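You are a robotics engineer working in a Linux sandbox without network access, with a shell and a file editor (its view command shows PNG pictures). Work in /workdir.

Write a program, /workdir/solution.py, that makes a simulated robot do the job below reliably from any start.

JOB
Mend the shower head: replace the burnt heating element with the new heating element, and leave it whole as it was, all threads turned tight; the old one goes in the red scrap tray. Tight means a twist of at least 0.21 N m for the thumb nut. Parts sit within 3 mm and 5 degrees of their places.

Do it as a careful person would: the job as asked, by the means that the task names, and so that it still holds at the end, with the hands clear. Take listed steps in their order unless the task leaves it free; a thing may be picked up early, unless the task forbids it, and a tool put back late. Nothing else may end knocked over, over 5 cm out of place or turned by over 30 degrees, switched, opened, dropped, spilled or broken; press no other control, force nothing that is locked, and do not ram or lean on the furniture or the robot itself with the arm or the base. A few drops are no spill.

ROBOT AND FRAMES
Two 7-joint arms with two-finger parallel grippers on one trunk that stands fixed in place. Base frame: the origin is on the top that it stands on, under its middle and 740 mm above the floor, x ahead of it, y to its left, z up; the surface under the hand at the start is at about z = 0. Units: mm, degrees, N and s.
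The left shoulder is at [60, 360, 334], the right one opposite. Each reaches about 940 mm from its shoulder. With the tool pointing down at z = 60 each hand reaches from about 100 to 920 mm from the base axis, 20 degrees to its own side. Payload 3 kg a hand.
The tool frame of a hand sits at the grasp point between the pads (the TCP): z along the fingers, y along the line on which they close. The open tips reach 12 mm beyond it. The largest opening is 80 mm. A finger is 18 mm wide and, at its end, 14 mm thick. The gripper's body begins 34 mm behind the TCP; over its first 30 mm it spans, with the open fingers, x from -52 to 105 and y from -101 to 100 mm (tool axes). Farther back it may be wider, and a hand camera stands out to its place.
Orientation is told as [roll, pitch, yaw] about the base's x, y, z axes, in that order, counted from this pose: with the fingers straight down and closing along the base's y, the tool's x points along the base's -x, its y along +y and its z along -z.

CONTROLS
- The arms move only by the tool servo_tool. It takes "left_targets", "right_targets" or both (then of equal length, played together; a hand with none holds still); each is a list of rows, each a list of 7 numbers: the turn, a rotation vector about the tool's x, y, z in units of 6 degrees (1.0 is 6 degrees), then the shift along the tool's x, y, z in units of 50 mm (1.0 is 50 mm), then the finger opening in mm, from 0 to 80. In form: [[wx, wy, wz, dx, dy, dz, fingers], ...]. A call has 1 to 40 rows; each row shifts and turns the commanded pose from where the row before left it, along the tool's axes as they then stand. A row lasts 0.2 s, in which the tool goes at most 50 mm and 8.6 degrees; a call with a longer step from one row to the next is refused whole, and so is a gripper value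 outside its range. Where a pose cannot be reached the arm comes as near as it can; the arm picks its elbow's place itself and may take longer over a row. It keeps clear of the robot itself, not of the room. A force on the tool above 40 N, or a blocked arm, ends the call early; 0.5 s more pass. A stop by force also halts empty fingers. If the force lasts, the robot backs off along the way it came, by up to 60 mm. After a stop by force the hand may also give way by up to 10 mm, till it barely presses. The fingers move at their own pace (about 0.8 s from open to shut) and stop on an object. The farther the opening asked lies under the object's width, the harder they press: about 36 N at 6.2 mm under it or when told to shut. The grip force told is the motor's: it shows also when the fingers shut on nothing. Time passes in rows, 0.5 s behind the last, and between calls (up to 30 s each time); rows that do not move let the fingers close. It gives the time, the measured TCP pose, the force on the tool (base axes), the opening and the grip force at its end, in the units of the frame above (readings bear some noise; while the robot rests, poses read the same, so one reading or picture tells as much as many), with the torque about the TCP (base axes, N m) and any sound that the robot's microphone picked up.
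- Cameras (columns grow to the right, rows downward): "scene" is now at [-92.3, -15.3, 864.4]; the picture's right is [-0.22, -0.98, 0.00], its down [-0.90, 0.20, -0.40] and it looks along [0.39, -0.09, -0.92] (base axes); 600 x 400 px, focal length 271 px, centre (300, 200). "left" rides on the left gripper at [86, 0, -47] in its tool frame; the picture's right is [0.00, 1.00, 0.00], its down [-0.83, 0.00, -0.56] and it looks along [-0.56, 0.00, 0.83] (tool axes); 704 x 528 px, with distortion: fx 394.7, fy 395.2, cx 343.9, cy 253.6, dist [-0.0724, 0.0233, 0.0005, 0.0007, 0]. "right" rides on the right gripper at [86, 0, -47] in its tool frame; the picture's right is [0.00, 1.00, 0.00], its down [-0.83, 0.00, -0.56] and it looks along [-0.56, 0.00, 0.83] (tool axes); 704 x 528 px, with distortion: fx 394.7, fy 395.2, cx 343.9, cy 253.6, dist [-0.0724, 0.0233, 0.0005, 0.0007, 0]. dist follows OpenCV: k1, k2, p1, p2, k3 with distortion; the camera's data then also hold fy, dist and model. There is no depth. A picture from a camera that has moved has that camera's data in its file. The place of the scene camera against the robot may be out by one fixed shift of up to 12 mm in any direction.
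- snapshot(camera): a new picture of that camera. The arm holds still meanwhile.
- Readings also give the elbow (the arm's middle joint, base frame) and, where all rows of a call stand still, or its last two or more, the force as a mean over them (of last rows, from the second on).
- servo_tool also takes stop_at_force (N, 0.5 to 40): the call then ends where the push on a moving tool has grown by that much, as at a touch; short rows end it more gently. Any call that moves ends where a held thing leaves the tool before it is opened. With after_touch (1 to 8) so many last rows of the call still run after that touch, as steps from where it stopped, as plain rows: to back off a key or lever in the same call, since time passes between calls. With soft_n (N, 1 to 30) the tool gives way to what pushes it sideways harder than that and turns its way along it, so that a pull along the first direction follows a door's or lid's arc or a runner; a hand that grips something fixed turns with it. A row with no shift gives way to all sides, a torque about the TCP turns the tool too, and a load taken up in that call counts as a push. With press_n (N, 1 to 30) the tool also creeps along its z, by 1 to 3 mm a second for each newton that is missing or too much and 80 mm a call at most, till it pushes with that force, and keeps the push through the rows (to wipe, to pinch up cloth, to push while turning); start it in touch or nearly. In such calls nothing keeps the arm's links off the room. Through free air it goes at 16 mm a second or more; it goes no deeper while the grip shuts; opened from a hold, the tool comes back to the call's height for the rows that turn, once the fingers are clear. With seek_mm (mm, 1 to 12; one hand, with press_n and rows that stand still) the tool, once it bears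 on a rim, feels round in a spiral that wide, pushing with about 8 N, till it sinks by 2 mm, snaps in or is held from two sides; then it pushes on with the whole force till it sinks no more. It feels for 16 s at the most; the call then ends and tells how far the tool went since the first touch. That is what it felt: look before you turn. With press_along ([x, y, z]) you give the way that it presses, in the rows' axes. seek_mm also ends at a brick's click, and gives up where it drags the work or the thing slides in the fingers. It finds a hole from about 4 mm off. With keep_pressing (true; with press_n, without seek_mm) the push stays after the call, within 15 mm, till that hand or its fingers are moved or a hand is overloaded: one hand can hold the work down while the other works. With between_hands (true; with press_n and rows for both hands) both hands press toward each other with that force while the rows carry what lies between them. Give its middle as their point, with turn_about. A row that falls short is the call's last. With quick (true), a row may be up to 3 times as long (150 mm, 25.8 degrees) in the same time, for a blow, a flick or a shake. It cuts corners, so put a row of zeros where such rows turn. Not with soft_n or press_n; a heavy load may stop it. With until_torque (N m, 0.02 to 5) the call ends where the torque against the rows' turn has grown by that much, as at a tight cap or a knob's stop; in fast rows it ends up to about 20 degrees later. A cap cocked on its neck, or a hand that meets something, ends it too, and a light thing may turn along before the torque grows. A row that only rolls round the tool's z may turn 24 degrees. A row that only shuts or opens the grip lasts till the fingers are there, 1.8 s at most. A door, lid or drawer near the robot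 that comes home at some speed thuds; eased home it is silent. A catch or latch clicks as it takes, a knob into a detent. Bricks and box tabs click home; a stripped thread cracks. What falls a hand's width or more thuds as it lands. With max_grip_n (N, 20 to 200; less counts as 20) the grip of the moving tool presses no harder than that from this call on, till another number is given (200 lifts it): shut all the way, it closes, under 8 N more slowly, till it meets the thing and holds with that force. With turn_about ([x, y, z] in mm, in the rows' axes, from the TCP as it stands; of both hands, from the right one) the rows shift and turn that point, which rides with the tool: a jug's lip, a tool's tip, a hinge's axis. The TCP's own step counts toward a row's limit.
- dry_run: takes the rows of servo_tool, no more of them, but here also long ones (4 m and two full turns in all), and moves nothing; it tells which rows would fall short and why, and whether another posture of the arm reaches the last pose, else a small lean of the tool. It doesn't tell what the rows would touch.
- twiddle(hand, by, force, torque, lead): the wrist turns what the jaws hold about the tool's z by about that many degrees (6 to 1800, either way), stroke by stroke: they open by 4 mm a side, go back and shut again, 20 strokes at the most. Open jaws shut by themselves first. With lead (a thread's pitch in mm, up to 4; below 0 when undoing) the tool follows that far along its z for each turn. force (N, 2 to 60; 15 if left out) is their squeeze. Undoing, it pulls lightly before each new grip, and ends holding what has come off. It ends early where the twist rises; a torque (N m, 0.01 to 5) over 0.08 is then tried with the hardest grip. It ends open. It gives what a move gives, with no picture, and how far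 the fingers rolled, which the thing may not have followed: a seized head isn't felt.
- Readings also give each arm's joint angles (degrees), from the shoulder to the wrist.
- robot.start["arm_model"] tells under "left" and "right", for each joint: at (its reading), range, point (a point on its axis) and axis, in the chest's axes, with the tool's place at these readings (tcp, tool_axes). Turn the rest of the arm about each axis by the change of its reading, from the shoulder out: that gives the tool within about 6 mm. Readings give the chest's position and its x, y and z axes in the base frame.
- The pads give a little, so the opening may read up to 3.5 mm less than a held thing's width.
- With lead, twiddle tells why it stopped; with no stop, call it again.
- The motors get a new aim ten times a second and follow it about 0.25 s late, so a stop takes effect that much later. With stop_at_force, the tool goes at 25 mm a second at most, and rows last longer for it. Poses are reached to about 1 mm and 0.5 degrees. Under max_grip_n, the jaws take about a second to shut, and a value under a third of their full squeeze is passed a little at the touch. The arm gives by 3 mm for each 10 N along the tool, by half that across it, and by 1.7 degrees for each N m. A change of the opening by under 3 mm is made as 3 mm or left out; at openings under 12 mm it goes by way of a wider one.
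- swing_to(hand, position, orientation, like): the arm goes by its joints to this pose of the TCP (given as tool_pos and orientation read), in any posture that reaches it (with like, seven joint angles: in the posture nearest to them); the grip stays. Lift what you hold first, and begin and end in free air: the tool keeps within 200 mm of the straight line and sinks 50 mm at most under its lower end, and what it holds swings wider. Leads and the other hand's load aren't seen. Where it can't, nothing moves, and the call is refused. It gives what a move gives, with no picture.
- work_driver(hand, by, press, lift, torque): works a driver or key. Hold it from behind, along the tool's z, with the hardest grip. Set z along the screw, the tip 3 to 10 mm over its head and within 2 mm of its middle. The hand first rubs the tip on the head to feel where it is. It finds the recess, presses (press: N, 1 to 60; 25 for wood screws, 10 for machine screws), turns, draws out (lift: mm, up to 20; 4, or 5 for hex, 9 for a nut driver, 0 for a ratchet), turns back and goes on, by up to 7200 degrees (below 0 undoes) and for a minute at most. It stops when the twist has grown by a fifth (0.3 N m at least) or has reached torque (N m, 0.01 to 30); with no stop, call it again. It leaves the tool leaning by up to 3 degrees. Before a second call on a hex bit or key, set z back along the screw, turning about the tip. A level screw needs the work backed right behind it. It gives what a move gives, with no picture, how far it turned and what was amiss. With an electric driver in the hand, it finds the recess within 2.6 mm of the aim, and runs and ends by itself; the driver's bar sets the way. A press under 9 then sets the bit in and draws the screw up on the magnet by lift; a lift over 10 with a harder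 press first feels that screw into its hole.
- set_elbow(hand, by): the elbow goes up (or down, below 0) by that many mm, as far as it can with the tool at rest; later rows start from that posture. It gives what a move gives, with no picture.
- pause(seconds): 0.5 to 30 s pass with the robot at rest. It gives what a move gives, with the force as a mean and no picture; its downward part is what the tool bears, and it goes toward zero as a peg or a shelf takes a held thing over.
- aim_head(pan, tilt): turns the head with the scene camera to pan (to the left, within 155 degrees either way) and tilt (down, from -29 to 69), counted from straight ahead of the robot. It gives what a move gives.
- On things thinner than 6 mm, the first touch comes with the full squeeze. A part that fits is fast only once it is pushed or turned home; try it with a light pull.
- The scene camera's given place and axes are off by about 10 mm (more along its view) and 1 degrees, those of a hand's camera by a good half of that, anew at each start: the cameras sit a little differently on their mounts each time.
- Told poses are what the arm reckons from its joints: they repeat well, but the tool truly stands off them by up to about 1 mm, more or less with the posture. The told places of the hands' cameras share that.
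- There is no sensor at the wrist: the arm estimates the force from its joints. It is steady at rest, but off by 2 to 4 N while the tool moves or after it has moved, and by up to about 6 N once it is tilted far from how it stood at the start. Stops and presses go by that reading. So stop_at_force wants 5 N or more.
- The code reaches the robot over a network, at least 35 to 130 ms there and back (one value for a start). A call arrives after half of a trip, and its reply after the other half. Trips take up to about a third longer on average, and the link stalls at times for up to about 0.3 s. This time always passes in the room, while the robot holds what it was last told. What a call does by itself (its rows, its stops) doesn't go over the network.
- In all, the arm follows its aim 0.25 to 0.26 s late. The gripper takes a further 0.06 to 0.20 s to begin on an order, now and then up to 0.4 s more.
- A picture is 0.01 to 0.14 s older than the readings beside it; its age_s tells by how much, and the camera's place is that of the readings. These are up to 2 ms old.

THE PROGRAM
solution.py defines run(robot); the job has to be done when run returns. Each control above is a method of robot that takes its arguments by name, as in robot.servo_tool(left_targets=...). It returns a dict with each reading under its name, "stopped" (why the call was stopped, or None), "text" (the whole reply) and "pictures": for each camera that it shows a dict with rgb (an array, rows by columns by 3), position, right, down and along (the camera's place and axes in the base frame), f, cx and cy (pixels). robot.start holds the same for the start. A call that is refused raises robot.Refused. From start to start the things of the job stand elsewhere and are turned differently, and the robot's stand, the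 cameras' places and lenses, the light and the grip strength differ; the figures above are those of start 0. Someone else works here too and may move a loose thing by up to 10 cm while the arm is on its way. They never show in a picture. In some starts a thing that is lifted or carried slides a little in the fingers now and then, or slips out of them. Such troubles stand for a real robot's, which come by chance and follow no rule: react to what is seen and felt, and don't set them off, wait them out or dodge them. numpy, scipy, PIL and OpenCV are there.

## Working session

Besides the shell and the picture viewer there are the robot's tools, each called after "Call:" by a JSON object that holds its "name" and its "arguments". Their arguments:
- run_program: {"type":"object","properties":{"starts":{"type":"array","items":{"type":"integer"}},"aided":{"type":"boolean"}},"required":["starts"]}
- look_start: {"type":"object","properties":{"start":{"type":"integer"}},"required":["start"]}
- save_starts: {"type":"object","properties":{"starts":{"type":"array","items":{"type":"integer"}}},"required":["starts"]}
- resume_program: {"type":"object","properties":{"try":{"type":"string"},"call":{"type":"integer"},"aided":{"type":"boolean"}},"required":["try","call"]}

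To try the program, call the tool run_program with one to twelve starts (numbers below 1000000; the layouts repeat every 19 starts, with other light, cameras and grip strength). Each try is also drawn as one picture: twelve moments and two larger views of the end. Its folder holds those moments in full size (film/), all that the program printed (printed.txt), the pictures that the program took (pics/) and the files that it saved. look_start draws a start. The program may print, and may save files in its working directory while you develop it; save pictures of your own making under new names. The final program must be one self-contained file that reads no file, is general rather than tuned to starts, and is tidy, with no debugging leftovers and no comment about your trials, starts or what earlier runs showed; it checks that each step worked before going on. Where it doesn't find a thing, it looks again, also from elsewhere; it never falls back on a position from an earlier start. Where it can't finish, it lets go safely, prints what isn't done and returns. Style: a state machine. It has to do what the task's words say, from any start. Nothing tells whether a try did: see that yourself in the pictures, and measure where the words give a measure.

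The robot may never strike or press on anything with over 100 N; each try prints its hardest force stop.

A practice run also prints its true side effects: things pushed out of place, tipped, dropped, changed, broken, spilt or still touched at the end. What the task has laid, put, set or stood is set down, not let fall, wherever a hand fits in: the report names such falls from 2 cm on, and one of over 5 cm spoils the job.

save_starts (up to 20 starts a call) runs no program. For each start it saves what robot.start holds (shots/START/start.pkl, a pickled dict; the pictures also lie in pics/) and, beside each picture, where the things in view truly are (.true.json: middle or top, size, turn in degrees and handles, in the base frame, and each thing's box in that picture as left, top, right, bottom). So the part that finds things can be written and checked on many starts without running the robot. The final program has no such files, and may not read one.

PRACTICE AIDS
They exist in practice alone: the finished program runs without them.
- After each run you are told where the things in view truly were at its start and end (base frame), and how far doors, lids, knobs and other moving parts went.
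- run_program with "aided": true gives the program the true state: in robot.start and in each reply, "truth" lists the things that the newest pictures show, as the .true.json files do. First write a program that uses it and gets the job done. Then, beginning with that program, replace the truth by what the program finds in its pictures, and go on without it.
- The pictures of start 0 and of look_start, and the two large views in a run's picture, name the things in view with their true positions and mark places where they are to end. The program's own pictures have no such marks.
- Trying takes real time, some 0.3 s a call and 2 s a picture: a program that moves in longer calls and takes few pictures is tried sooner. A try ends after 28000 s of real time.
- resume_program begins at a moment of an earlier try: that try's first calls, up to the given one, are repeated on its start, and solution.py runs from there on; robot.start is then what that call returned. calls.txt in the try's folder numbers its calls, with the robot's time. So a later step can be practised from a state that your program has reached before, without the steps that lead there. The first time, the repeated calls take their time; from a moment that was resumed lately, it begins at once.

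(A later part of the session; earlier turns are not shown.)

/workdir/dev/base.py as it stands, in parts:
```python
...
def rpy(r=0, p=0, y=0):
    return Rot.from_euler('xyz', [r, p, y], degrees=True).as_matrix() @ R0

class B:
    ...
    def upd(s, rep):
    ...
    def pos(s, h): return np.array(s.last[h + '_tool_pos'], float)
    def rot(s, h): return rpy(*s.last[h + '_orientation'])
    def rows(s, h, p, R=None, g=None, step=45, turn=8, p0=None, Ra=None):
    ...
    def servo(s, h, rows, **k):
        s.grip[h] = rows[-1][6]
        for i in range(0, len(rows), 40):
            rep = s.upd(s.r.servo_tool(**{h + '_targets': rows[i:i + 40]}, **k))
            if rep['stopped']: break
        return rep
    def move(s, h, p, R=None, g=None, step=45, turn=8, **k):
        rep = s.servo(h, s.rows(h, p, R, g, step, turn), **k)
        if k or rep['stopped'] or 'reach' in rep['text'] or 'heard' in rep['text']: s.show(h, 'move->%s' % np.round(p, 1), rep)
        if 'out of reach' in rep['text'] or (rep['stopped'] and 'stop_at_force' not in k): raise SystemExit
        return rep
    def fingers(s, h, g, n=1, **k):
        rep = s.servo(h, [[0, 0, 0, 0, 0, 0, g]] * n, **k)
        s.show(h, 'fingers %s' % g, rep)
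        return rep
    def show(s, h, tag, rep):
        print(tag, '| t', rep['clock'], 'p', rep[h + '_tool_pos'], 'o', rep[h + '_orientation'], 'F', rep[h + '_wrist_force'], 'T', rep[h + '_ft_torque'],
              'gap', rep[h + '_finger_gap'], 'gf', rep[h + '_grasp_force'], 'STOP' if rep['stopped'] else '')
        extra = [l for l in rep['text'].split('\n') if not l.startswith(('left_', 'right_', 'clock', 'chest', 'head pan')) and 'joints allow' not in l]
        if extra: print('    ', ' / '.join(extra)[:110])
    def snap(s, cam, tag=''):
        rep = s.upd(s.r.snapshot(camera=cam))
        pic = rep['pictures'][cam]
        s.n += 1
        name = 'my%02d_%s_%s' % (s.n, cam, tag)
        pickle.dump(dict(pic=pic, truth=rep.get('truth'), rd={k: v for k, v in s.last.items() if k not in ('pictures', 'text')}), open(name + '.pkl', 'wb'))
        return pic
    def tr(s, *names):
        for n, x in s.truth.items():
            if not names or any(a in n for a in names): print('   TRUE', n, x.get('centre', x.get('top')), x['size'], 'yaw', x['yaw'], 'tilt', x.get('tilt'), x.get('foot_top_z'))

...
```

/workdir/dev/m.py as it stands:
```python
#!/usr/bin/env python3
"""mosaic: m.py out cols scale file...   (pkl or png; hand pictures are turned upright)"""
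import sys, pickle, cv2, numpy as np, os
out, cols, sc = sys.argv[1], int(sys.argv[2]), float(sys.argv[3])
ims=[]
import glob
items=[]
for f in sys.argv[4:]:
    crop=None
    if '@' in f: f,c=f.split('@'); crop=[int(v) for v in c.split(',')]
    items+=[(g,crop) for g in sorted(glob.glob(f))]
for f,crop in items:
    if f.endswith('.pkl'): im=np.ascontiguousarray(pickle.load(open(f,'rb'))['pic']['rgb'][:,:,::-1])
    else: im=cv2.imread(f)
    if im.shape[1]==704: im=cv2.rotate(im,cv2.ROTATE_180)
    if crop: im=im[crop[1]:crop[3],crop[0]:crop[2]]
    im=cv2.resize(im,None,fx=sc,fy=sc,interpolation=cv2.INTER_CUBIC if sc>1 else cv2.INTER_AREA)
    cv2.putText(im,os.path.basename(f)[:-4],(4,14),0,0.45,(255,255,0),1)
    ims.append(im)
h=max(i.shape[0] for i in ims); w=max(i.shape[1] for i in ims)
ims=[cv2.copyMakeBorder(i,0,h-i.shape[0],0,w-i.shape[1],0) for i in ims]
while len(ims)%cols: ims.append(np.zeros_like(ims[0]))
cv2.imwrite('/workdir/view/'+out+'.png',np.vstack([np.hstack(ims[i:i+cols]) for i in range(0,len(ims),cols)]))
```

View /workdir/view/a.png

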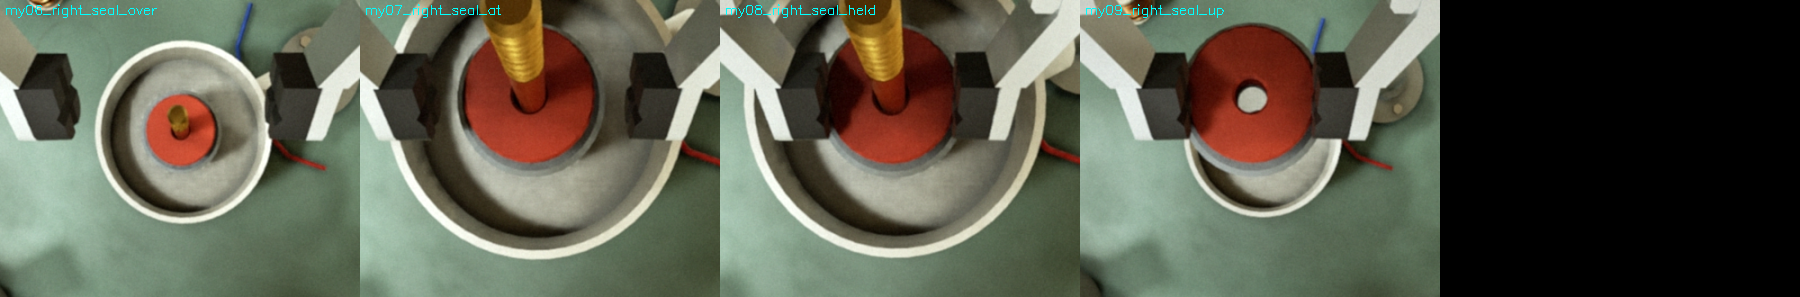

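```bash
cd /workdir; tail -2 runs/011_start0/calls.txt; cat > dev/e9.py <<'EOF'
def run(robot):
    b = B(robot)
    h = 'right'
    H = np.array([270., 40, 0])
    b.grip[h] = 0
    R2 = b.rot(h); p = b.pos(h)
    b.move(h, p + [0,0,12], R2, step=4)
    b.snap(h, 'lift'); b.tr('chamber', 'seal')
    b.upd(robot.pause(seconds=10))
    b.snap(h, 'lift'); b.tr('chamber', 'seal')
    for k in range(2):
        up = b.rot(h).T @ np.array([0,0,1.])
        rep = b.servo(h, [[0,0,0,*(up*1.2),0],[0]*7,[0,0,0,*(-up*1.2),0],[0]*7], quick=True)
        b.show(h, 'shake', rep)
    b.snap(h, 'shaken'); b.tr('chamber', 'seal')
    b.move(h, p + [0,0,-2], R2, step=2.5, stop_at_force=6)
    b.fingers(h, 60)
    b.move(h, p + [0,0,60], R2)
    b.snap(h, 'parked'); b.tr('chamber', 'seal')
    b.move(h, p + [0,0,160], R2)
    R = rpy(0, 47, 62.3)
    def take(name, z, P, g, zlow, grip=200):
        R2 = rpy(0, 47, math.degrees(math.atan2(P[1] + 360, P[0] - 60)))
        b.move(h, H + [0,0,220], R, g=g)
        b.snap(h, name + '_over')
        b.move(h, H + [0,0,z + 10], R, step=10)
        b.move(h, H + [0,0,z], R, step=4, stop_at_force=6)
        b.snap(h, name + '_at')
        b.fingers(h, 0, max_grip_n=grip)
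        b.snap(h, name + '_held')
        b.move(h, H + [0,0,250], R, step=12)
        b.snap(h, name + '_up')
        b.tr(name)
        b.move(h, P + [0,0,250], R2)
        b.move(h, P + [0,0,zlow + 8], R2)
        b.move(h, P + [0,0,zlow - 8], R2, step=2.5, stop_at_force=6)
        b.fingers(h, g)
        b.move(h, P + [0,0,110], R2)
        b.snap(h, name + '_parked')
        b.tr(name)
        b.move(h, P + [0,0,220], R2)
    take('burnt', 98, np.array([320., -260, 0]), 52, 40)
    b.move(h, H + [0,0,230], R, g=52)
    b.snap(h, 'empty')
    for d in ([.5,0,0],[.5,0,0],[.5,0,0],[-.5,0,0],[-.5,0,0],[0,.5,0],[0,.5,0],[0,-1,0],[0,0,-10],[0,0,-10],[0,0,20],[0,0,0]):
        rep = b.servo(h, [[0,0,0,*(b.rot(h).T @ np.array(d) / 50), 52]])
        print(d, rep[h+'_tool_pos'], rep[h+'_orientation'])
EOF
cat dev/base.py dev/e9.py > solution.py
```

```text
104 347.2 s servo_tool
105 348.9 s servo_tool
```

Call:
{"name": "resume_program", "arguments": {"try": "011_start0", "call": 105, "aided": true}}

```text
start 0: the program ran to its end; ended at 407 s after 42 calls; force stops 1, the hardest at 49 N; side effects: none; picture: runs/012_start0/film.png
truly, at the start (base frame, mm): heating element middle [227.0, 206.0, 21.0], turned -1.0 degrees; spray head middle [270.0, 40.0, 120.0], turned -90.0 degrees; thumb nut middle [270.0, 40.0, 158.0], turned -90.0 degrees; end cap middle [270.0, 40.0, 175.0], turned -90.0 degrees; scrap top [320.0, -260.0, 4.0], turned -90.0 degrees; washer tin middle [640.0, 500.0, 159.0], turned -90.0 degrees; putty tin middle [640.0, -480.0, 146.0], turned -90.0 degrees; shower leaflet middle [619.0, 53.0, 133.0], turned -91.0 degrees
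truly, at the end (base frame, mm): heating element middle [227.0, 206.0, 21.0], turned -1.0 degrees; filter screen middle [320.0, -420.0, 8.0], turned -172.0 degrees; spray head middle [400.0, 380.0, 32.0], turned -68.0 degrees; thumb nut middle [400.0, 230.0, 6.0], turned 67.0 degrees; end cap middle [400.0, 149.0, 9.0], turned -90.0 degrees; burnt heating element middle [320.0, -260.0, 25.0], turned -132.0 degrees; scrap top [320.0, -260.0, 4.0], turned -90.0 degrees; washer tin middle [640.0, 500.0, 159.0], turned -90.0 degrees; shower leaflet middle [619.0, 53.0, 133.0], turned -91.0 degrees; red scrap tray middle [320.0, -260.0, 14.0], turned -90.0 degrees; grease tin middle [640.0, 630.0, 139.0], turned -90.0 degrees
 [-0.1, 47.5, -34.2] F [-0.7, -0.5, -1.1] T [0.17, 0.33, -0.05] gap 34.6 gf 21.2 
     stops so far: 1, the hardest at 49 N
   TRUE heating chamber [312.0, -531.0, 24.0] [47.0, 47.0, 47.0] yaw 172.0 tilt 0 [0.0, 47.0]
   TRUE seal ring [310.0, -530.0, 63.0] [38.0, 38.0, 9.0] yaw 168.0 tilt 1 [58.0, 68.0]
move->[ 310.2 -529.7   59.8] | t 366.0 p [310.6, -530.0, 61.8] o [-0.1, 47.6, -34.2] F [-2.0, -1.0, 0.3] T [0.05, 0.16, -0.1] gap 34.6 gf 21.2 STOP
     stops so far: 1, the hardest at 49 N / stopped in row 6 (right hand): the force on the tool changed by as much
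fingers 60 | t 367.0 p [310.6, -530.0, 61.7] o [-0.1, 47.6, -34.2] F [-1.9, -0.7, -0.2] T [0.01, 0.12, -0.1] gap 59.7 gf 0.0 
     stops so far: 1, the hardest at 49 N
   TRUE heating chamber [312.0, -532.0, 24.0] [47.0, 47.0, 47.0] yaw 172.0 tilt 0 [0.0, 47.0]
   TRUE seal ring [311.0, -530.0, 52.0] [38.0, 38.0, 9.0] yaw 168.0 tilt 0 [47.0, 56.0]
move->[270.  40.  98.] | t 378.9 p [270.2, 40.0, 97.9] o [0.1, 47.0, 62.7] F [-1.7, -0.1, -0.9] T [0.38, -0.17, 0.1] gap 51.8 gf 0.0 
     stops so far: 1, the hardest at 49 N
fingers 0 | t 380.7 p [270.2, 40.1, 98.0] o [0.1, 47.0, 62.7] F [-2.0, 0.1, -1.1] T [0.35, -0.17, 0.12] gap 33.0 gf 36.0 
     stops so far: 1, the hardest at 49 N
   TRUE burnt heating element [270.0, 40.0, 236.0] [35.0, 35.0, 42.0] yaw -90.0 tilt 0 [215.0, 257.0]
move->[ 320. -260.   32.] | t 390.4 p [320.1, -260.0, 40.2] o [0.1, 46.9, 21.0] F [-1.7, 0.6, -0.2] T [0.33, 0.03, -0.06] gap 32.9 gf 36.3 STOP
     stops so far: 1, the hardest at 49 N / stopped in row 6 (right hand): the force on the tool changed by as much
fingers 52 | t 392.2 p [320.0, -260.0, 38.8] o [0.0, 46.9, 21.0] F [-0.3, -0.3, -0.8] T [0.37, 0.14, -0.09] gap 51.9 gf 0.0 
     stops so far: 1, the hardest at 49 N
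   TRUE burnt heating element [320.0, -260.0, 25.0] [35.0, 35.0, 42.0] yaw -132.0 tilt 0 [4.0, 46.0]
[0.5, 0, 0] [271.6, 39.6, 229.8] [0.3, 47.5, 62.4]
[0.5, 0, 0] [271.5, 39.5, 229.7] [0.3, 47.5, 62.4]
[0.5, 0, 0] [272.4, 40.3, 229.7] [0.3, 47.5, 62.4]
[-0.5, 0, 0] [272.5, 40.3, 229.8] [0.3, 47.5, 62.4]
[-0.5, 0, 0] [271.2, 40.4, 229.6] [0.3, 47.5, 62.4]
[0, 0.5, 0] [271.3, 40.4, 229.6] [0.3, 47.5, 62.4]
[0, 0.5, 0] [271.3, 40.4, 229.6] [0.3, 47.5, 62.4]
[0, -1, 0] [271.3, 40.4, 229.6] [0.3, 47.5, 62.4]
[0, 0, -10] [271.3, 39.4, 219.2] [0.3, 47.6, 62.4]
[0, 0, -10] [271.4, 39.8, 209.6] [0.3, 47.5, 62.4]
[0, 0, 20] [270.8, 39.5, 229.5] [0.2, 47.4, 62.4]
[0, 0, 0] [270.8, 39.5, 229.2] [0.3, 47.5, 62.4]
```

```bash
cd /workdir; grep -v 'washer tin' runs/012_start0/printed.txt | grep -v 'stopped in' | cut -c1-150 | head -16;  dev/m.py a 5 0.9 runs/012_start0/my*.pkl@150,0,550,330
```

```text
   TRUE heating chamber [312.0, -531.0, 24.0] [47.0, 47.0, 47.0] yaw 172.0 tilt 0 [0.0, 47.0]
   TRUE seal ring [310.0, -529.0, 63.0] [38.0, 38.0, 9.0] yaw 168.0 tilt 1 [59.0, 68.0]
   TRUE heating chamber [312.0, -531.0, 24.0] [47.0, 47.0, 47.0] yaw 172.0 tilt 0 [0.0, 47.0]
   TRUE seal ring [310.0, -529.0, 63.0] [38.0, 38.0, 9.0] yaw 168.0 tilt 1 [58.0, 68.0]
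shake | t 362.4 p [309.3, -529.8, 73.1] o [-0.1, 47.5, -34.2] F [-0.6, -0.7, -1.7] T [0.18, 0.27, -0.04] gap 34.6 gf 20.9 
     stops so far: 1, the hardest at 49 N
shake | t 363.8 p [309.7, -529.8, 72.8] o [-0.1, 47.5, -34.2] F [-0.7, -0.5, -1.1] T [0.17, 0.33, -0.05] gap 34.6 gf 21.2 
     stops so far: 1, the hardest at 49 N
   TRUE heating chamber [312.0, -531.0, 24.0] [47.0, 47.0, 47.0] yaw 172.0 tilt 0 [0.0, 47.0]
   TRUE seal ring [310.0, -530.0, 63.0] [38.0, 38.0, 9.0] yaw 168.0 tilt 1 [58.0, 68.0]
move->[ 310.2 -529.7   59.8] | t 366.0 p [310.6, -530.0, 61.8] o [-0.1, 47.6, -34.2] F [-2.0, -1.0, 0.3] T [0.05, 0.16, -0.1] gap 34.6 gf 21.2 STOP
fingers 60 | t 367.0 p [310.6, -530.0, 61.7] o [-0.1, 47.6, -34.2] F [-1.9, -0.7, -0.2] T [0.01, 0.12, -0.1] gap 59.7 gf 0.0 
     stops so far: 1, the hardest at 49 N
   TRUE heating chamber [312.0, -532.0, 24.0] [47.0, 47.0, 47.0] yaw 172.0 tilt 0 [0.0, 47.0]
   TRUE seal ring [311.0, -530.0, 52.0] [38.0, 38.0, 9.0] yaw 168.0 tilt 0 [47.0, 56.0]
move->[270.  40.  98.] | t 378.9 p [270.2, 40.0, 97.9] o [0.1, 47.0, 62.7] F [-1.7, -0.1, -0.9] T [0.38, -0.17, 0.1] gap 51.8 gf 0.0 
```

View /workdir/view/a.png

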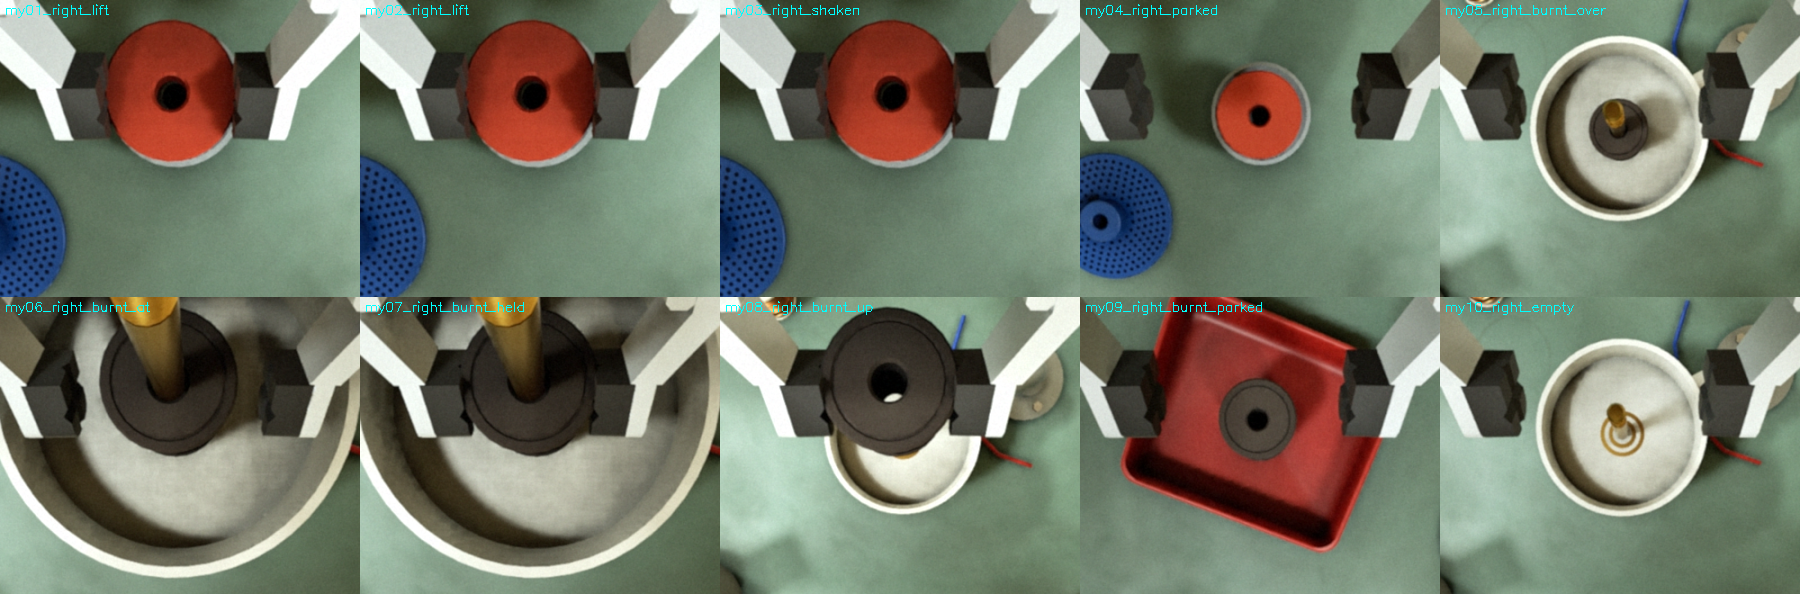

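```bash
cd /workdir; tail -1 runs/012_start0/calls.txt; cat > dev/e10.py <<'EOF'
def run(robot):
    b = B(robot)
    H = np.array([270., 40, 0])
    SH = {'left': np.array([60., 360]), 'right': np.array([60., -360])}
    def RR(h, P, t): return rpy(0, t, math.degrees(math.atan2(P[1] - SH[h][1], P[0] - 60)))
    def put(h, name, P, zg, g, zseat, t, off=(0,0,0), grip=200):
        P = np.array([P[0], P[1], 0.]); R2 = RR(h, P, t); R = RR(h, H, t)
        b.move(h, b.pos(h) * [1,1,0] + [0,0,260])
        b.move(h, P + [0,0,260], R2, g=g)
        b.move(h, P + [0,0,zg + 75], R2)
        b.snap(h, name + '_over')
        b.move(h, P + [0,0,zg + 8], R2)
        b.move(h, P + [0,0,zg], R2, step=3)
        b.fingers(h, 0, max_grip_n=grip)
        b.move(h, P + [0,0,190 + zg], R2, step=30)
        b.move(h, H + off + [0,0,190 + zg], R, step=30)
        b.move(h, H + off + [0,0,183 + zg], R, step=3)
        b.snap(h, name + '_up'); b.tr(name)
        b.move(h, H + off + [0,0,168 + zg], R, step=2, stop_at_force=8)
        b.move(h, H + off + [0,0,zseat + zg - 3], R, step=5, stop_at_force=8)
        print('  seat', b.pos(h)[2] - zg, zseat)
        if name == 'thumb': return
        b.fingers(h, g)
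        b.move(h, H + [0,0,220], R, step=25)
        b.snap(h, name + '_done'); b.tr(name)
    put('right', 'heating el', (227, 206), 36, 52, 62, 47, (1.2, 0, 0))
    put('right', 'chamber', (312, -532), 38, 64, 62, 47)
    b.tr('seal')
    put('right', 'filter', (320, -420), 19, 44, 118, 47, (0, 1.5, 0))
    b.move('right', [330, -300, 400], rpy(0, 0, 0))
    b.move('right', [430, -450, 400], rpy(0, 0, 0))
    put('left', 'spray', (400, 380), 63.5, 44, 88, 0)
    put('left', 'thumb', (400, 230), 13.5, 48, 152, 0)
    b.snap('left', 'nut'); b.tr('nut')
EOF
cat dev/base.py dev/e10.py > solution.py
```

```text
147 406.5 s servo_tool
```

Call:
{"name": "resume_program", "arguments": {"try": "012_start0", "call": 147, "aided": true}}

```text
start 0: the program ran to its end; ended at 411 s after 3 calls; force stops 1, the hardest at 49 N; side effects: none; picture: runs/013_start0/film.png
truly, at the start (base frame, mm): heating element middle [227.0, 206.0, 21.0], turned -1.0 degrees; spray head middle [270.0, 40.0, 120.0], turned -90.0 degrees; thumb nut middle [270.0, 40.0, 158.0], turned -90.0 degrees; end cap middle [270.0, 40.0, 175.0], turned -90.0 degrees; scrap top [320.0, -260.0, 4.0], turned -90.0 degrees; washer tin middle [640.0, 500.0, 159.0], turned -90.0 degrees; putty tin middle [640.0, -480.0, 146.0], turned -90.0 degrees; shower leaflet middle [619.0, 53.0, 133.0], turned -91.0 degrees
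truly, at the end (base frame, mm): heating element middle [227.0, 206.0, 21.0], turned -1.0 degrees; spray head middle [400.0, 380.0, 32.0], turned -68.0 degrees; thumb nut middle [400.0, 230.0, 6.0], turned 67.0 degrees; end cap middle [400.0, 149.0, 9.0], turned -90.0 degrees; washer tin middle [640.0, 500.0, 159.0], turned -90.0 degrees; grease tin middle [640.0, 630.0, 139.0], turned -90.0 degrees; shower leaflet middle [619.0, 53.0, 133.0], turned -91.0 degrees
move->[227. 206. 111.] | t 410.5 p [226.0, 206.3, 195.9] o [0.4, 47.1, 73.9] F [-0.6, 1.5, -2.2] T [0.14, -0.19, 0.1] gap 51.9 gf 0.1 
     right hand out of reach, approached as far as the arm can: row 2 (row 2: the arm would meet the other arm; sho
```

```bash
cd /workdir; grep -v 'washer tin' runs/013_start0/printed.txt | grep -v 'stopped in\|stops so' | cut -c1-150 | head -32;  dev/m.py a 5 0.9 runs/013_start0/my*.pkl@150,0,550,330
```

```text
move->[227. 206. 111.] | t 410.5 p [226.0, 206.3, 195.9] o [0.4, 47.1, 73.9] F [-0.6, 1.5, -2.2] T [0.14, -0.19, 0.1] gap 51.9 gf 0.1 
     right hand out of reach, approached as far as the arm can: row 2 (row 2: the arm would meet the other arm; shoTraceback (most recent call last):
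  File "/workdir/dev/m.py", line 20, in <module>
    h=max(i.shape[0] for i in ims); w=max(i.shape[1] for i in ims)
ValueError: max() iterable argument is empty
```

View /workdir/view/a.png

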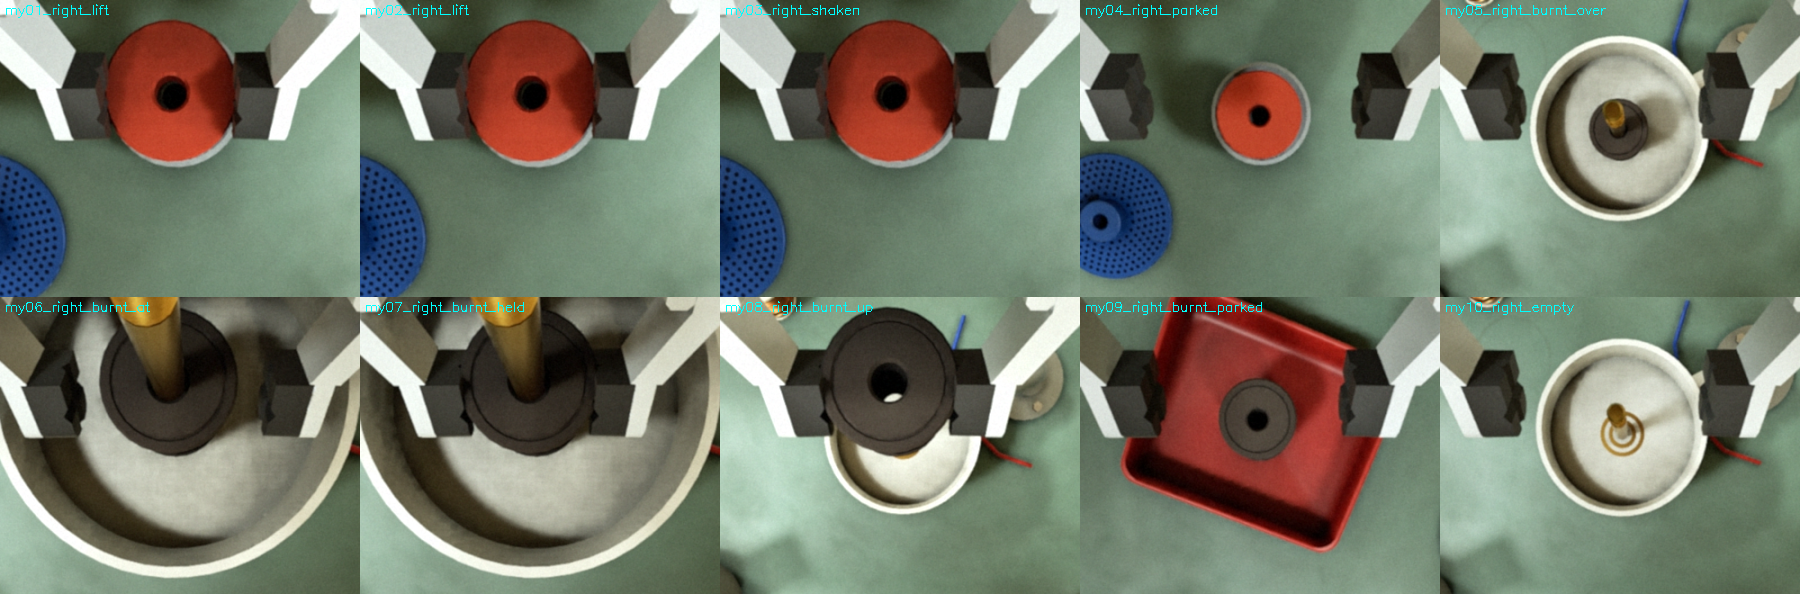

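```bash
cd /workdir; python3 - <<'EOF'
s=open('dev/e10.py').read()
s=s.replace("""    put('right', 'heating el', (227, 206), 36, 52, 62, 47, (1.2, 0, 0))
""","""    b.move('right', [330, -300, 400], rpy(0, 0, 0))
    b.move('right', [430, -450, 400], rpy(0, 0, 0))
    put('left', 'heating el', (227, 206), 36, 52, 62, 47, (1.2, 0, 0))
    b.move('left', [330, 200, 350])
    b.move('left', [380, 450, 400], rpy(0, 0, 0))
""")
open('dev/e10.py','w').write(s)
EOF
cat dev/base.py dev/e10.py > solution.py
```

```text
(no output)
```

Call:
{"name": "resume_program", "arguments": {"try": "012_start0", "call": 147, "aided": true}}

```text
start 0: the program ran to its end; ended at 422 s after 10 calls; force stops 0; side effects: none; picture: runs/014_start0/film.png
truly, at the start (base frame, mm): heating element middle [227.0, 206.0, 21.0], turned -1.0 degrees; spray head middle [270.0, 40.0, 120.0], turned -90.0 degrees; thumb nut middle [270.0, 40.0, 158.0], turned -90.0 degrees; end cap middle [270.0, 40.0, 175.0], turned -90.0 degrees; scrap top [320.0, -260.0, 4.0], turned -90.0 degrees; washer tin middle [640.0, 500.0, 159.0], turned -90.0 degrees; putty tin middle [640.0, -480.0, 146.0], turned -90.0 degrees; shower leaflet middle [619.0, 53.0, 133.0], turned -91.0 degrees
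truly, at the end (base frame, mm): heating element middle [235.0, 207.0, 21.0], turned -3.0 degrees; heating chamber middle [312.0, -532.0, 24.0], turned 172.0 degrees; seal ring middle [311.0, -530.0, 52.0], turned 168.0 degrees; filter screen middle [320.0, -420.0, 8.0], turned -172.0 degrees; spray head middle [400.0, 380.0, 32.0], turned -68.0 degrees; burnt heating element middle [320.0, -260.0, 25.0], turned -132.0 degrees; scrap top [320.0, -260.0, 4.0], turned -90.0 degrees; putty tin middle [640.0, -480.0, 146.0], turned -90.0 degrees; shower leaflet middle [619.0, 53.0, 133.0], turned -91.0 degrees; red scrap tray middle [320.0, -260.0, 14.0], turned -90.0 degrees
fingers 0 | t 420.1 p [227.4, 205.8, 36.1] o [0.1, 46.6, -42.7] F [3.8, 0.4, -1.2] T [0.02, 0.14, 0.49] gap 34.4 gf 36.0 
     stops so far: 1, the hardest at 49 N
move->[227. 206. 226.] | t 421.5 p [225.9, 205.8, 155.8] o [0.1, 46.2, -42.7] F [2.8, -1.7, -1.2] T [0.33, 0.21, 0.29] gap 0.0 gf 28.3 STOP
     stops so far: 1, the hardest at 49 N / stopped in row 5 (left hand): the held thing left the tool; the command
```

```bash
cd /workdir; grep -v 'washer tin' runs/014_start0/printed.txt | grep -v 'stopped in\|stops so' | cut -c1-130 | head -30;  dev/m.py a 5 0.9 runs/014_start0/my*.pkl@150,0,550,330
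```

```text
fingers 0 | t 420.1 p [227.4, 205.8, 36.1] o [0.1, 46.6, -42.7] F [3.8, 0.4, -1.2] T [0.02, 0.14, 0.49] gap 34.4 gf 36.0 
move->[227. 206. 226.] | t 421.5 p [225.9, 205.8, 155.8] o [0.1, 46.2, -42.7] F [2.8, -1.7, -1.2] T [0.33, 0.21, 0.29] gap 0.0 gf 
```

```bash
cd /workdir; python3 -c "
import pickle
d=pickle.load(open('runs/014_start0/my01_left_heating el_over.pkl','rb')); print([t for t in d['truth'] if 'heating e' in t['name']]); print(d['rd']['left_tool_pos'])"; tail -11 runs/014_start0/calls.txt; dev/m.py a 2 1.3 'runs/014_start0/my*.pkl@150,0,550,330' 'runs/002_start0/my03*.pkl@60,340,260,520'; python3 -c "
import cv2,pickle,numpy as np
a=cv2.imread('/workdir/view/a.png')[:,:520]
b=pickle.load(open('/workdir/runs/002_start0/my03_left_head.pkl','rb'))['pic']['rgb'][::-1,::-1,::-1][380:480,100:200]
b=cv2.resize(b,(429,429),interpolation=cv2.INTER_CUBIC)
cv2.imwrite('/workdir/view/a.png',np.hstack([a,b]))"
```

```text
[{'name': 'heating element', 'centre': [227.0, 206.0, 21.0], 'size': [35.0, 35.0, 42.0], 'yaw': -1.0, 'tilt': 0, 'foot_top_z': [0.0, 42.0]}, {'name': 'burnt heating element', 'centre': [320.0, -260.0, 25.0], 'size': [35.0, 35.0, 42.0], 'yaw': -132.0, 'tilt': 0, 'foot_top_z': [4.0, 46.0]}]
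[227.2, 205.0, 110.6]
147 406.5 s servo_tool
148 409.4 s servo_tool
149 411.0 s servo_tool
150 412.4 s servo_tool
151 414.6 s servo_tool
152 416.0 s servo_tool
153 416.1 s snapshot
154 417.1 s servo_tool
155 418.4 s servo_tool
156 420.1 s servo_tool
157 421.5 s servo_tool
```

View /workdir/view/a.png

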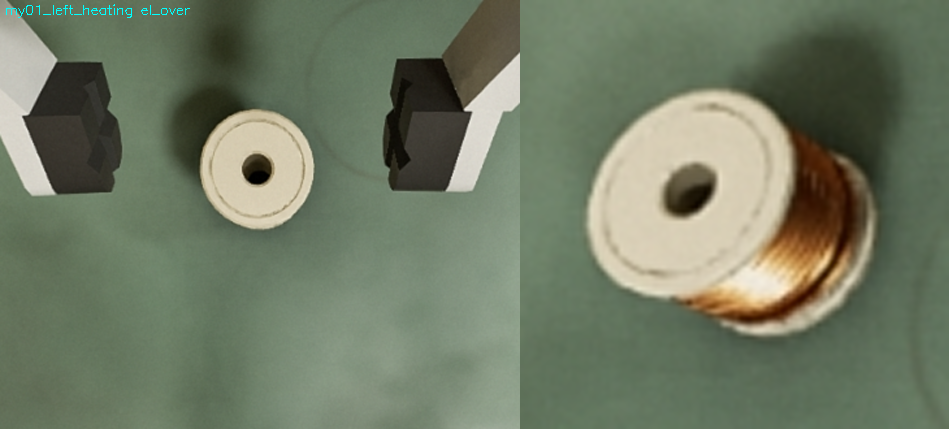

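```bash
cd /workdir; tail -1 runs/014_start0/printed.txt; cat > dev/e11.py <<'EOF'
def run(robot):
    b = B(robot)
    b.show = lambda *a: None
    h = 'left'
    R = rpy(0, 47, -42.7)
    fw = np.array([math.cos(math.radians(-42.7)), math.sin(math.radians(-42.7)), 0])
    for zg, dh, grip in ((36, 0, 200), (36, 0, 200), (33, 0, 200), (30, 0, 200), (39,0,200), (33, 2, 200), (33, -2, 200), (33, 4, 200), (33, -4, 200), (33, 0, 20)):
        b.snap(h)
        c = b.truth['heating element']
        if c['tilt'] > 5: print('tipped'); break
        P = np.array(c['centre']) * [1,1,0] + fw * dh
        b.move(h, P + [0,0,zg + 8], R, g=52)
        b.move(h, P + [0,0,zg], R, step=3)
        rep = b.fingers(h, 0, max_grip_n=grip)
        g0 = rep['left_finger_gap']
        b.servo(h, b.rows(h, P + [0,0,zg + 12], R, step=4))
        rep = b.upd(robot.pause(seconds=3))
        b.snap(h); c = b.truth['heating element']
        print(zg, dh, grip, 'gap', g0, rep['left_finger_gap'], 'rel', np.round(np.array(c['centre']) - b.pos(h), 1), 'tilt', c['tilt'], 'yaw', c['yaw'])
        b.move(h, P + [0,0,zg], R, step=3)
        b.fingers(h, 52)
        b.move(h, P + [0,0,zg + 30], R)
EOF
cat dev/base.py dev/e11.py > solution.py
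```

```text
     stops so far: 1, the hardest at 49 N / stopped in row 5 (left hand): the held thing left the tool; the command
```

Call:
{"name": "resume_program", "arguments": {"try": "014_start0", "call": 153, "aided": true}}

```text
start 0: the program ran to its end; ended at 538 s after 100 calls; force stops 0; side effects: none; picture: runs/015_start0/film.png
truly, at the start (base frame, mm): heating element middle [227.0, 206.0, 21.0], turned -1.0 degrees; spray head middle [270.0, 40.0, 120.0], turned -90.0 degrees; thumb nut middle [270.0, 40.0, 158.0], turned -90.0 degrees; end cap middle [270.0, 40.0, 175.0], turned -90.0 degrees; scrap top [320.0, -260.0, 4.0], turned -90.0 degrees; washer tin middle [640.0, 500.0, 159.0], turned -90.0 degrees; putty tin middle [640.0, -480.0, 146.0], turned -90.0 degrees; shower leaflet middle [619.0, 53.0, 133.0], turned -91.0 degrees
truly, at the end (base frame, mm): heating element middle [224.0, 203.0, 21.0], turned -3.0 degrees; heating chamber middle [312.0, -532.0, 24.0], turned 172.0 degrees; seal ring middle [311.0, -530.0, 52.0], turned 168.0 degrees; filter screen middle [320.0, -420.0, 8.0], turned -172.0 degrees; spray head middle [400.0, 380.0, 32.0], turned -68.0 degrees; burnt heating element middle [320.0, -260.0, 25.0], turned -132.0 degrees; scrap top [320.0, -260.0, 4.0], turned -90.0 degrees; putty tin middle [640.0, -480.0, 146.0], turned -90.0 degrees; shower leaflet middle [619.0, 53.0, 133.0], turned -91.0 degrees; red scrap tray middle [320.0, -260.0, 14.0], turned -90.0 degrees
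36 0 200 gap 34.4 34.4 rel [ -0.2   0.1 -15.4] tilt 0 yaw -1.0
36 0 200 gap 34.2 34.2 rel [  0.5  -0.3 -15.8] tilt 0 yaw 0.0
33 0 200 gap 34.6 34.6 rel [  0.   -0.4 -11.7] tilt 0 yaw -2.0
30 0 200 gap 34.6 34.6 rel [ 0.4 -0.9 -9.4] tilt 0 yaw -2.0
39 0 200 gap 34.2 34.2 rel [ -0.4  -0.1 -17.8] tilt 0 yaw -2.0
33 2 200 gap 34.4 34.4 rel [ -1.4   0.6 -12.5] tilt 1 yaw -3.0
33 -2 200 gap 34.5 34.5 rel [  0.9  -1.5 -12. ] tilt 1 yaw -2.0
33 4 200 gap 34.2 34.2 rel [ -2.7   2.2 -12.4] tilt 0 yaw -3.0
33 -4 200 gap 34.8 34.8 rel [  2.4  -2.1 -12. ] tilt 1 yaw -3.0
33 0 20 gap 34.6 34.6 rel [ -0.7   0.2 -12.5] tilt 0 yaw -3.0
```

```bash
cd /workdir; tail -2 runs/015_start0/calls.txt; python3 - <<'EOF'
s=open('dev/e10.py').read()
s=s.replace("""    b.move('right', [330, -300, 400], rpy(0, 0, 0))
    b.move('right', [430, -450, 400], rpy(0, 0, 0))
    put('left', 'heating el', (227, 206), 36,""","""    put('left', 'heating el', (227, 206), 33,""")
s=s.replace("b.move(h, P + [0,0,190 + zg], R2, step=30)","b.move(h, P + [0,0,10 + zg], R2, step=5); b.move(h, P + [0,0,190 + zg], R2, step=30)")
open('dev/e10.py','w').write(s)
s=open('dev/base.py').read()
s=s.replace("and 'joints allow' not in l]","and 'joints allow' not in l and 'stops so far' not in l and 'as much as was asked' not in l]").replace("[:110]","[:200]")
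open('dev/base.py','w').write(s)
EOF
cat dev/base.py dev/e10.py > solution.py
```

```text
252 537.1 s servo_tool
253 537.9 s servo_tool
```

Call:
{"name": "resume_program", "arguments": {"try": "014_start0", "call": 153, "aided": true}}

```text
start 0: the program ran to its end; ended at 503 s after 65 calls; force stops 0; side effects: none; picture: runs/016_start0/film.png
truly, at the start (base frame, mm): heating element middle [227.0, 206.0, 21.0], turned -1.0 degrees; spray head middle [270.0, 40.0, 120.0], turned -90.0 degrees; thumb nut middle [270.0, 40.0, 158.0], turned -90.0 degrees; end cap middle [270.0, 40.0, 175.0], turned -90.0 degrees; scrap top [320.0, -260.0, 4.0], turned -90.0 degrees; washer tin middle [640.0, 500.0, 159.0], turned -90.0 degrees; putty tin middle [640.0, -480.0, 146.0], turned -90.0 degrees; shower leaflet middle [619.0, 53.0, 133.0], turned -91.0 degrees
truly, at the end (base frame, mm): heating element middle [270.0, 40.0, 92.0], turned -44.0 degrees; heating chamber middle [340.0, -119.0, 24.0], turned -160.0 degrees; filter screen middle [269.0, 41.0, 159.0], turned -97.0 degrees; spray head middle [319.0, 274.0, 33.0], turned -62.0 degrees; thumb nut middle [401.0, 230.0, 6.0], turned 67.0 degrees; end cap middle [400.0, 149.0, 9.0], turned -90.0 degrees; burnt heating element middle [320.0, -261.0, 25.0], turned -132.0 degrees; scrap top [320.0, -263.0, 4.0], turned -91.0 degrees; putty tin middle [640.0, -480.0, 146.0], turned -90.0 degrees; shower leaflet middle [619.0, 53.0, 133.0], turned -91.0 degrees; red scrap tray middle [320.0, -263.0, 14.0], turned -91.0 degrees
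 T [-0.05, -0.05, 0.22] gap 34.6 gf 36.1 STOP
  seat 150.3 62
fingers 52 | t 434.6 p [271.1, 39.9, 183.2] o [-0.4, 46.8, -57.0] F [-0.4, -0.2, 0.5] T [-0.06, -0.06, 0.2] gap 51.6 gf 0.1 
   TRUE heating element [271.0, 39.0, 172.0] [35.0, 35.0, 42.0] yaw -15.0 tilt 0 [150.0, 193.0]
   TRUE burnt heating element [320.0, -260.0, 25.0] [35.0, 35.0, 42.0] yaw -132.0 tilt 0 [4.0, 46.0]
fingers 0 | t 449.0 p [312.0, -531.8, 38.3] o [0.1, 46.9, -34.6] F [-0.2, -1.6, -1.1] T [0.16, 0.22, -0.15] gap 46.2 gf 36.4 
move->[270.  40. 228.] | t 456.7 p [270.0, 40.0, 227.9] o [-0.4, 47.5, 62.0] F [-0.3, -2.3, 2.2] T [0.08, -0.07, 0.17] gap 46.4 gf 36.0 
     heard: thud
   TRUE heating chamber [263.0, 29.0, 212.0] [47.0, 47.0, 47.0] yaw -73.0 tilt 63 [173.0, 250.0]
move->[270.  40. 206.] | t 460.0 p [270.2, 39.5, 207.1] o [0.1, 46.6, 62.6] F [-1.0, -0.2, -0.7] T [0.37, -0.21, 0.11] gap 46.0 gf 35.3 
move->[270.  40.  97.] | t 461.1 p [270.3, 39.1, 204.7] o [0.0, 46.8, 62.6] F [-0.8, -0.7, -0.5] T [0.29, -0.07, 0.11] gap 46.0 gf 35.4 STOP
  seat 166.7 62
fingers 64 | t 462.1 p [270.3, 39.1, 204.6] o [0.0, 46.9, 62.6] F [-0.7, -0.1, -1.0] T [0.31, -0.07, 0.11] gap 64.0 gf 0.1 
     heard: thud
   TRUE heating chamber [339.0, -119.0, 24.0] [47.0, 47.0, 47.0] yaw -160.0 tilt 90 [-8.0, 55.0]
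   TRUE seal ring [290.0, 58.0, 67.0] [38.0, 38.0, 9.0] yaw -39.0 tilt 0 [62.0, 71.0]
fingers 0 | t 472.0 p [320.4, -419.5, 18.9] o [0.1, 46.7, -12.7] F [-0.9, -0.9, -1.9] T [0.35, 0.19, -0.17] gap 22.6 gf 36.0 
   TRUE filter screen [269.0, 41.0, 191.0] [80.0, 80.0, 16.0] yaw -97.0 tilt 0 [183.0, 199.0]
move->[270.   41.5 187. ] | t 482.3 p [270.2, 41.3, 186.8] o [-0.1, 46.8, 62.2] F [-0.6, 1.6, -1.7] T [0.26, -0.03, 0.22] gap 22.6 gf 36.4 
move->[270.   41.5 134. ] | t 484.0 p [269.7, 41.3, 169.5] o [-0.1, 46.8, 62.3] F [-0.8, 1.1, -0.7] T [0.27, -0.15, 0.17] gap 22.6 gf 36.1 STOP
  seat 150.5 118
fingers 44 | t 485.0 p [269.6, 41.5, 169.5] o [0.3, 47.1, 62.5] F [0.0, 1.2, -1.0] T [0.31, -0.08, 0.1] gap 43.6 gf 0.0 
   TRUE filter screen [269.0, 41.0, 159.0] [80.0, 80.0, 16.0] yaw -97.0 tilt 0 [150.0, 167.0]
fingers 0 | t 497.9 p [400.1, 380.0, 63.6] o [0.0, -0.1, 3.4] F [0.8, 0.5, -0.9] T [0.01, -0.1, 0.02] gap 27.4 gf 36.0 
move->[270.   40.  253.5] | t 502.5 p [342.8, 232.3, 254.2] o [0.1, 0.2, -23.0] F [-0.4, 0.0, -1.3] T [0.23, -0.12, 0.03] gap 0.0 gf 20.5 STOP
     heard: thud / stopped in row 6 (left hand): the held thing left the tool; the commanded pose is now the measured one
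```

```bash
cd /workdir; cat > dev/e12.py <<'EOF'
def run(robot):
    b = B(robot)
    H = np.array([270., 40, 0])
    SH = {'left': np.array([60., 360]), 'right': np.array([60., -360])}
    def RR(h, P, t): return rpy(0, t, math.degrees(math.atan2(P[1] - SH[h][1], P[0] - 60)))
    def put(h, name, P, zg, g, zseat, t, off=(0,0,0), grip=200):
        P = np.array([P[0], P[1], 0.]); R2 = RR(h, P, t); R = RR(h, H, t)
        b.move(h, b.pos(h) * [1,1,0] + [0,0,260])
        b.move(h, P + [0,0,260], R2, g=g)
        b.move(h, P + [0,0,zg + 75], R2)
        b.snap(h, name + '_over')
        b.move(h, P + [0,0,zg + 8], R2)
        b.move(h, P + [0,0,zg], R2, step=3)
        b.fingers(h, 0, max_grip_n=grip)
        b.move(h, P + [0,0,10 + zg], R2, step=5)
        b.move(h, P + [0,0,190 + zg], R2, step=40)
        b.move(h, H + off + [0,0,190 + zg], R, step=40)
        b.move(h, H + off + [0,0,183 + zg], R, step=3)
        b.snap(h, name + '_up'); b.tr(name)
        b.move(h, H + off + [0,0,zseat + zg + 3], R, step=5, stop_at_force=6)
        print('  foot', round(b.pos(h)[2] - zg, 1), zseat)
        if name == 'thumb': return
        for k in range(3):
            if b.pos(h)[2] - zg < zseat + 1: break
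            rep = b.servo(h, [[0]*7]*3, press_n=8, seek_mm=3, press_along=[float(v) for v in R.T @ [0,0,-1]])
            b.show(h, 'seek', rep)
            print('  foot', round(b.pos(h)[2] - zg, 1), zseat)
        b.fingers(h, g)
        b.move(h, H + [0,0,220], R, step=25)
        b.snap(h, name + '_done'); b.tr(name)
    put('left', 'heating el', (227, 206), 33, 52, 62, 47, (1.2, 0, 0))
    b.move('left', [330, 200, 350])
    b.move('left', [380, 450, 400], rpy(0, 0, 0))
    put('right', 'chamber', (312, -532), 36, 64, 62, 47)
    b.tr('seal')
    put('right', 'filter', (320, -420), 19, 44, 118, 47, (0, 1.5, 0))
    b.move('right', [330, -300, 400], rpy(0, 0, 0))
    b.move('right', [430, -450, 400], rpy(0, 0, 0))
    put('left', 'spray', (400, 380), 63.5, 44, 88, 0)
    put('left', 'thumb', (400, 230), 13.5, 48, 152, 0)
    b.snap('left', 'nut'); b.tr('nut')
EOF
cat dev/base.py dev/e12.py > solution.py
```

```text
(no output)
```

Call:
{"name": "resume_program", "arguments": {"try": "014_start0", "call": 153, "aided": true}}

```text
start 0: the program ran to its end; ended at 426 s after 9 calls; force stops 0; side effects: none; picture: runs/017_start0/film.png
truly, at the start (base frame, mm): heating element middle [227.0, 206.0, 21.0], turned -1.0 degrees; spray head middle [270.0, 40.0, 120.0], turned -90.0 degrees; thumb nut middle [270.0, 40.0, 158.0], turned -90.0 degrees; end cap middle [270.0, 40.0, 175.0], turned -90.0 degrees; scrap top [320.0, -260.0, 4.0], turned -90.0 degrees; washer tin middle [640.0, 500.0, 159.0], turned -90.0 degrees; putty tin middle [640.0, -480.0, 146.0], turned -90.0 degrees; shower leaflet middle [619.0, 53.0, 133.0], turned -91.0 degrees
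truly, at the end (base frame, mm): heating element middle [238.0, 171.0, 16.0], turned 21.0 degrees; heating chamber middle [312.0, -532.0, 24.0], turned 172.0 degrees; seal ring middle [311.0, -530.0, 52.0], turned 168.0 degrees; filter screen middle [320.0, -420.0, 8.0], turned -172.0 degrees; spray head middle [400.0, 380.0, 32.0], turned -68.0 degrees; burnt heating element middle [320.0, -260.0, 25.0], turned -132.0 degrees; scrap top [320.0, -260.0, 4.0], turned -90.0 degrees; putty tin middle [640.0, -480.0, 146.0], turned -90.0 degrees; shower leaflet middle [619.0, 53.0, 133.0], turned -91.0 degrees; red scrap tray middle [320.0, -260.0, 14.0], turned -90.0 degrees
fingers 0 | t 423.3 p [227.7, 206.4, 33.1] o [-0.1, 47.2, -42.6] F [2.6, -2.3, -0.4] T [0.32, 0.14, 0.2] gap 34.6 gf 35.6 
move->[227. 206. 223.] | t 425.6 p [226.2, 206.2, 174.0] o [0.0, 46.5, -42.6] F [1.8, 0.3, -0.6] T [0.03, 0.19, 0.41] gap 0.0 gf 27.8 STOP
     stopped in row 4 (left hand): the held thing left the tool; the commanded pose is now the measured one
```

```bash
cd /workdir; cut -c1-210 runs/017_start0/printed.txt | sed 's/ o \[[^]]*\]//; s/ T \[[^]]*\]//' | head -28
```

```text
fingers 0 | t 423.3 p [227.7, 206.4, 33.1] F [2.6, -2.3, -0.4] gap 34.6 gf 35.6 
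move->[227. 206. 223.] | t 425.6 p [226.2, 206.2, 174.0] F [1.8, 0.3, -0.6] gap 0.0 gf 27.8 STOP
     stopped in row 4 (left hand): the held thing left the tool; the commanded pose is now the measured one
```

```bash
cd /workdir; cat > dev/e13.py <<'EOF'
def run(robot):
    b = B(robot)
    b.show = lambda *a: None
    h = 'left'
    b.move('right', [430, -450, 400], rpy(0, 0, 0))
    for k in range(6):
        c = b.truth['heating element']
        if c['tilt'] > 5: print('tipped', c['centre'], c['tilt']); break
        P = np.array(c['centre']) * [1,1,0]
        R = rpy(0, 47, math.degrees(math.atan2(P[1] - 360, P[0] - 60)))
        if k == 0: b.move(h, P + [0,0,300], R, g=52)
        b.move(h, P + [0,0,110], R, g=52)
        b.snap(h, 'over'); P = np.array(b.truth['heating element']['centre']) * [1,1,0]
        b.move(h, P + [0,0,41], R)
        b.move(h, P + [0,0,33], R, step=3)
        rep = b.fingers(h, 0)
        g0 = rep['left_finger_gap']
        rep = b.servo(h, b.rows(h, P + [0,0,230], R, step=40))
        if not rep['stopped']:
            rep = b.servo(h, b.rows(h, P + [0,0,45], R, step=40))
        b.snap(h, 'after'); c = b.truth['heating element']
        print(rep['clock'], 'gap', g0, rep['left_finger_gap'], 'rel', np.round(np.array(c['centre']) - b.pos(h), 1), 'tilt', c['tilt'], rep['stopped'] or '')
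        if not rep['stopped']:
            b.move(h, P + [0,0,30], R, step=2.5, stop_at_force=6)
        b.fingers(h, 52)
        b.move(h, b.pos(h) * [1,1,0] + [0,0,110], R)
        b.snap(h, 'free')
EOF
cat dev/base.py dev/e13.py > solution.py
```

```text
(no output)
```

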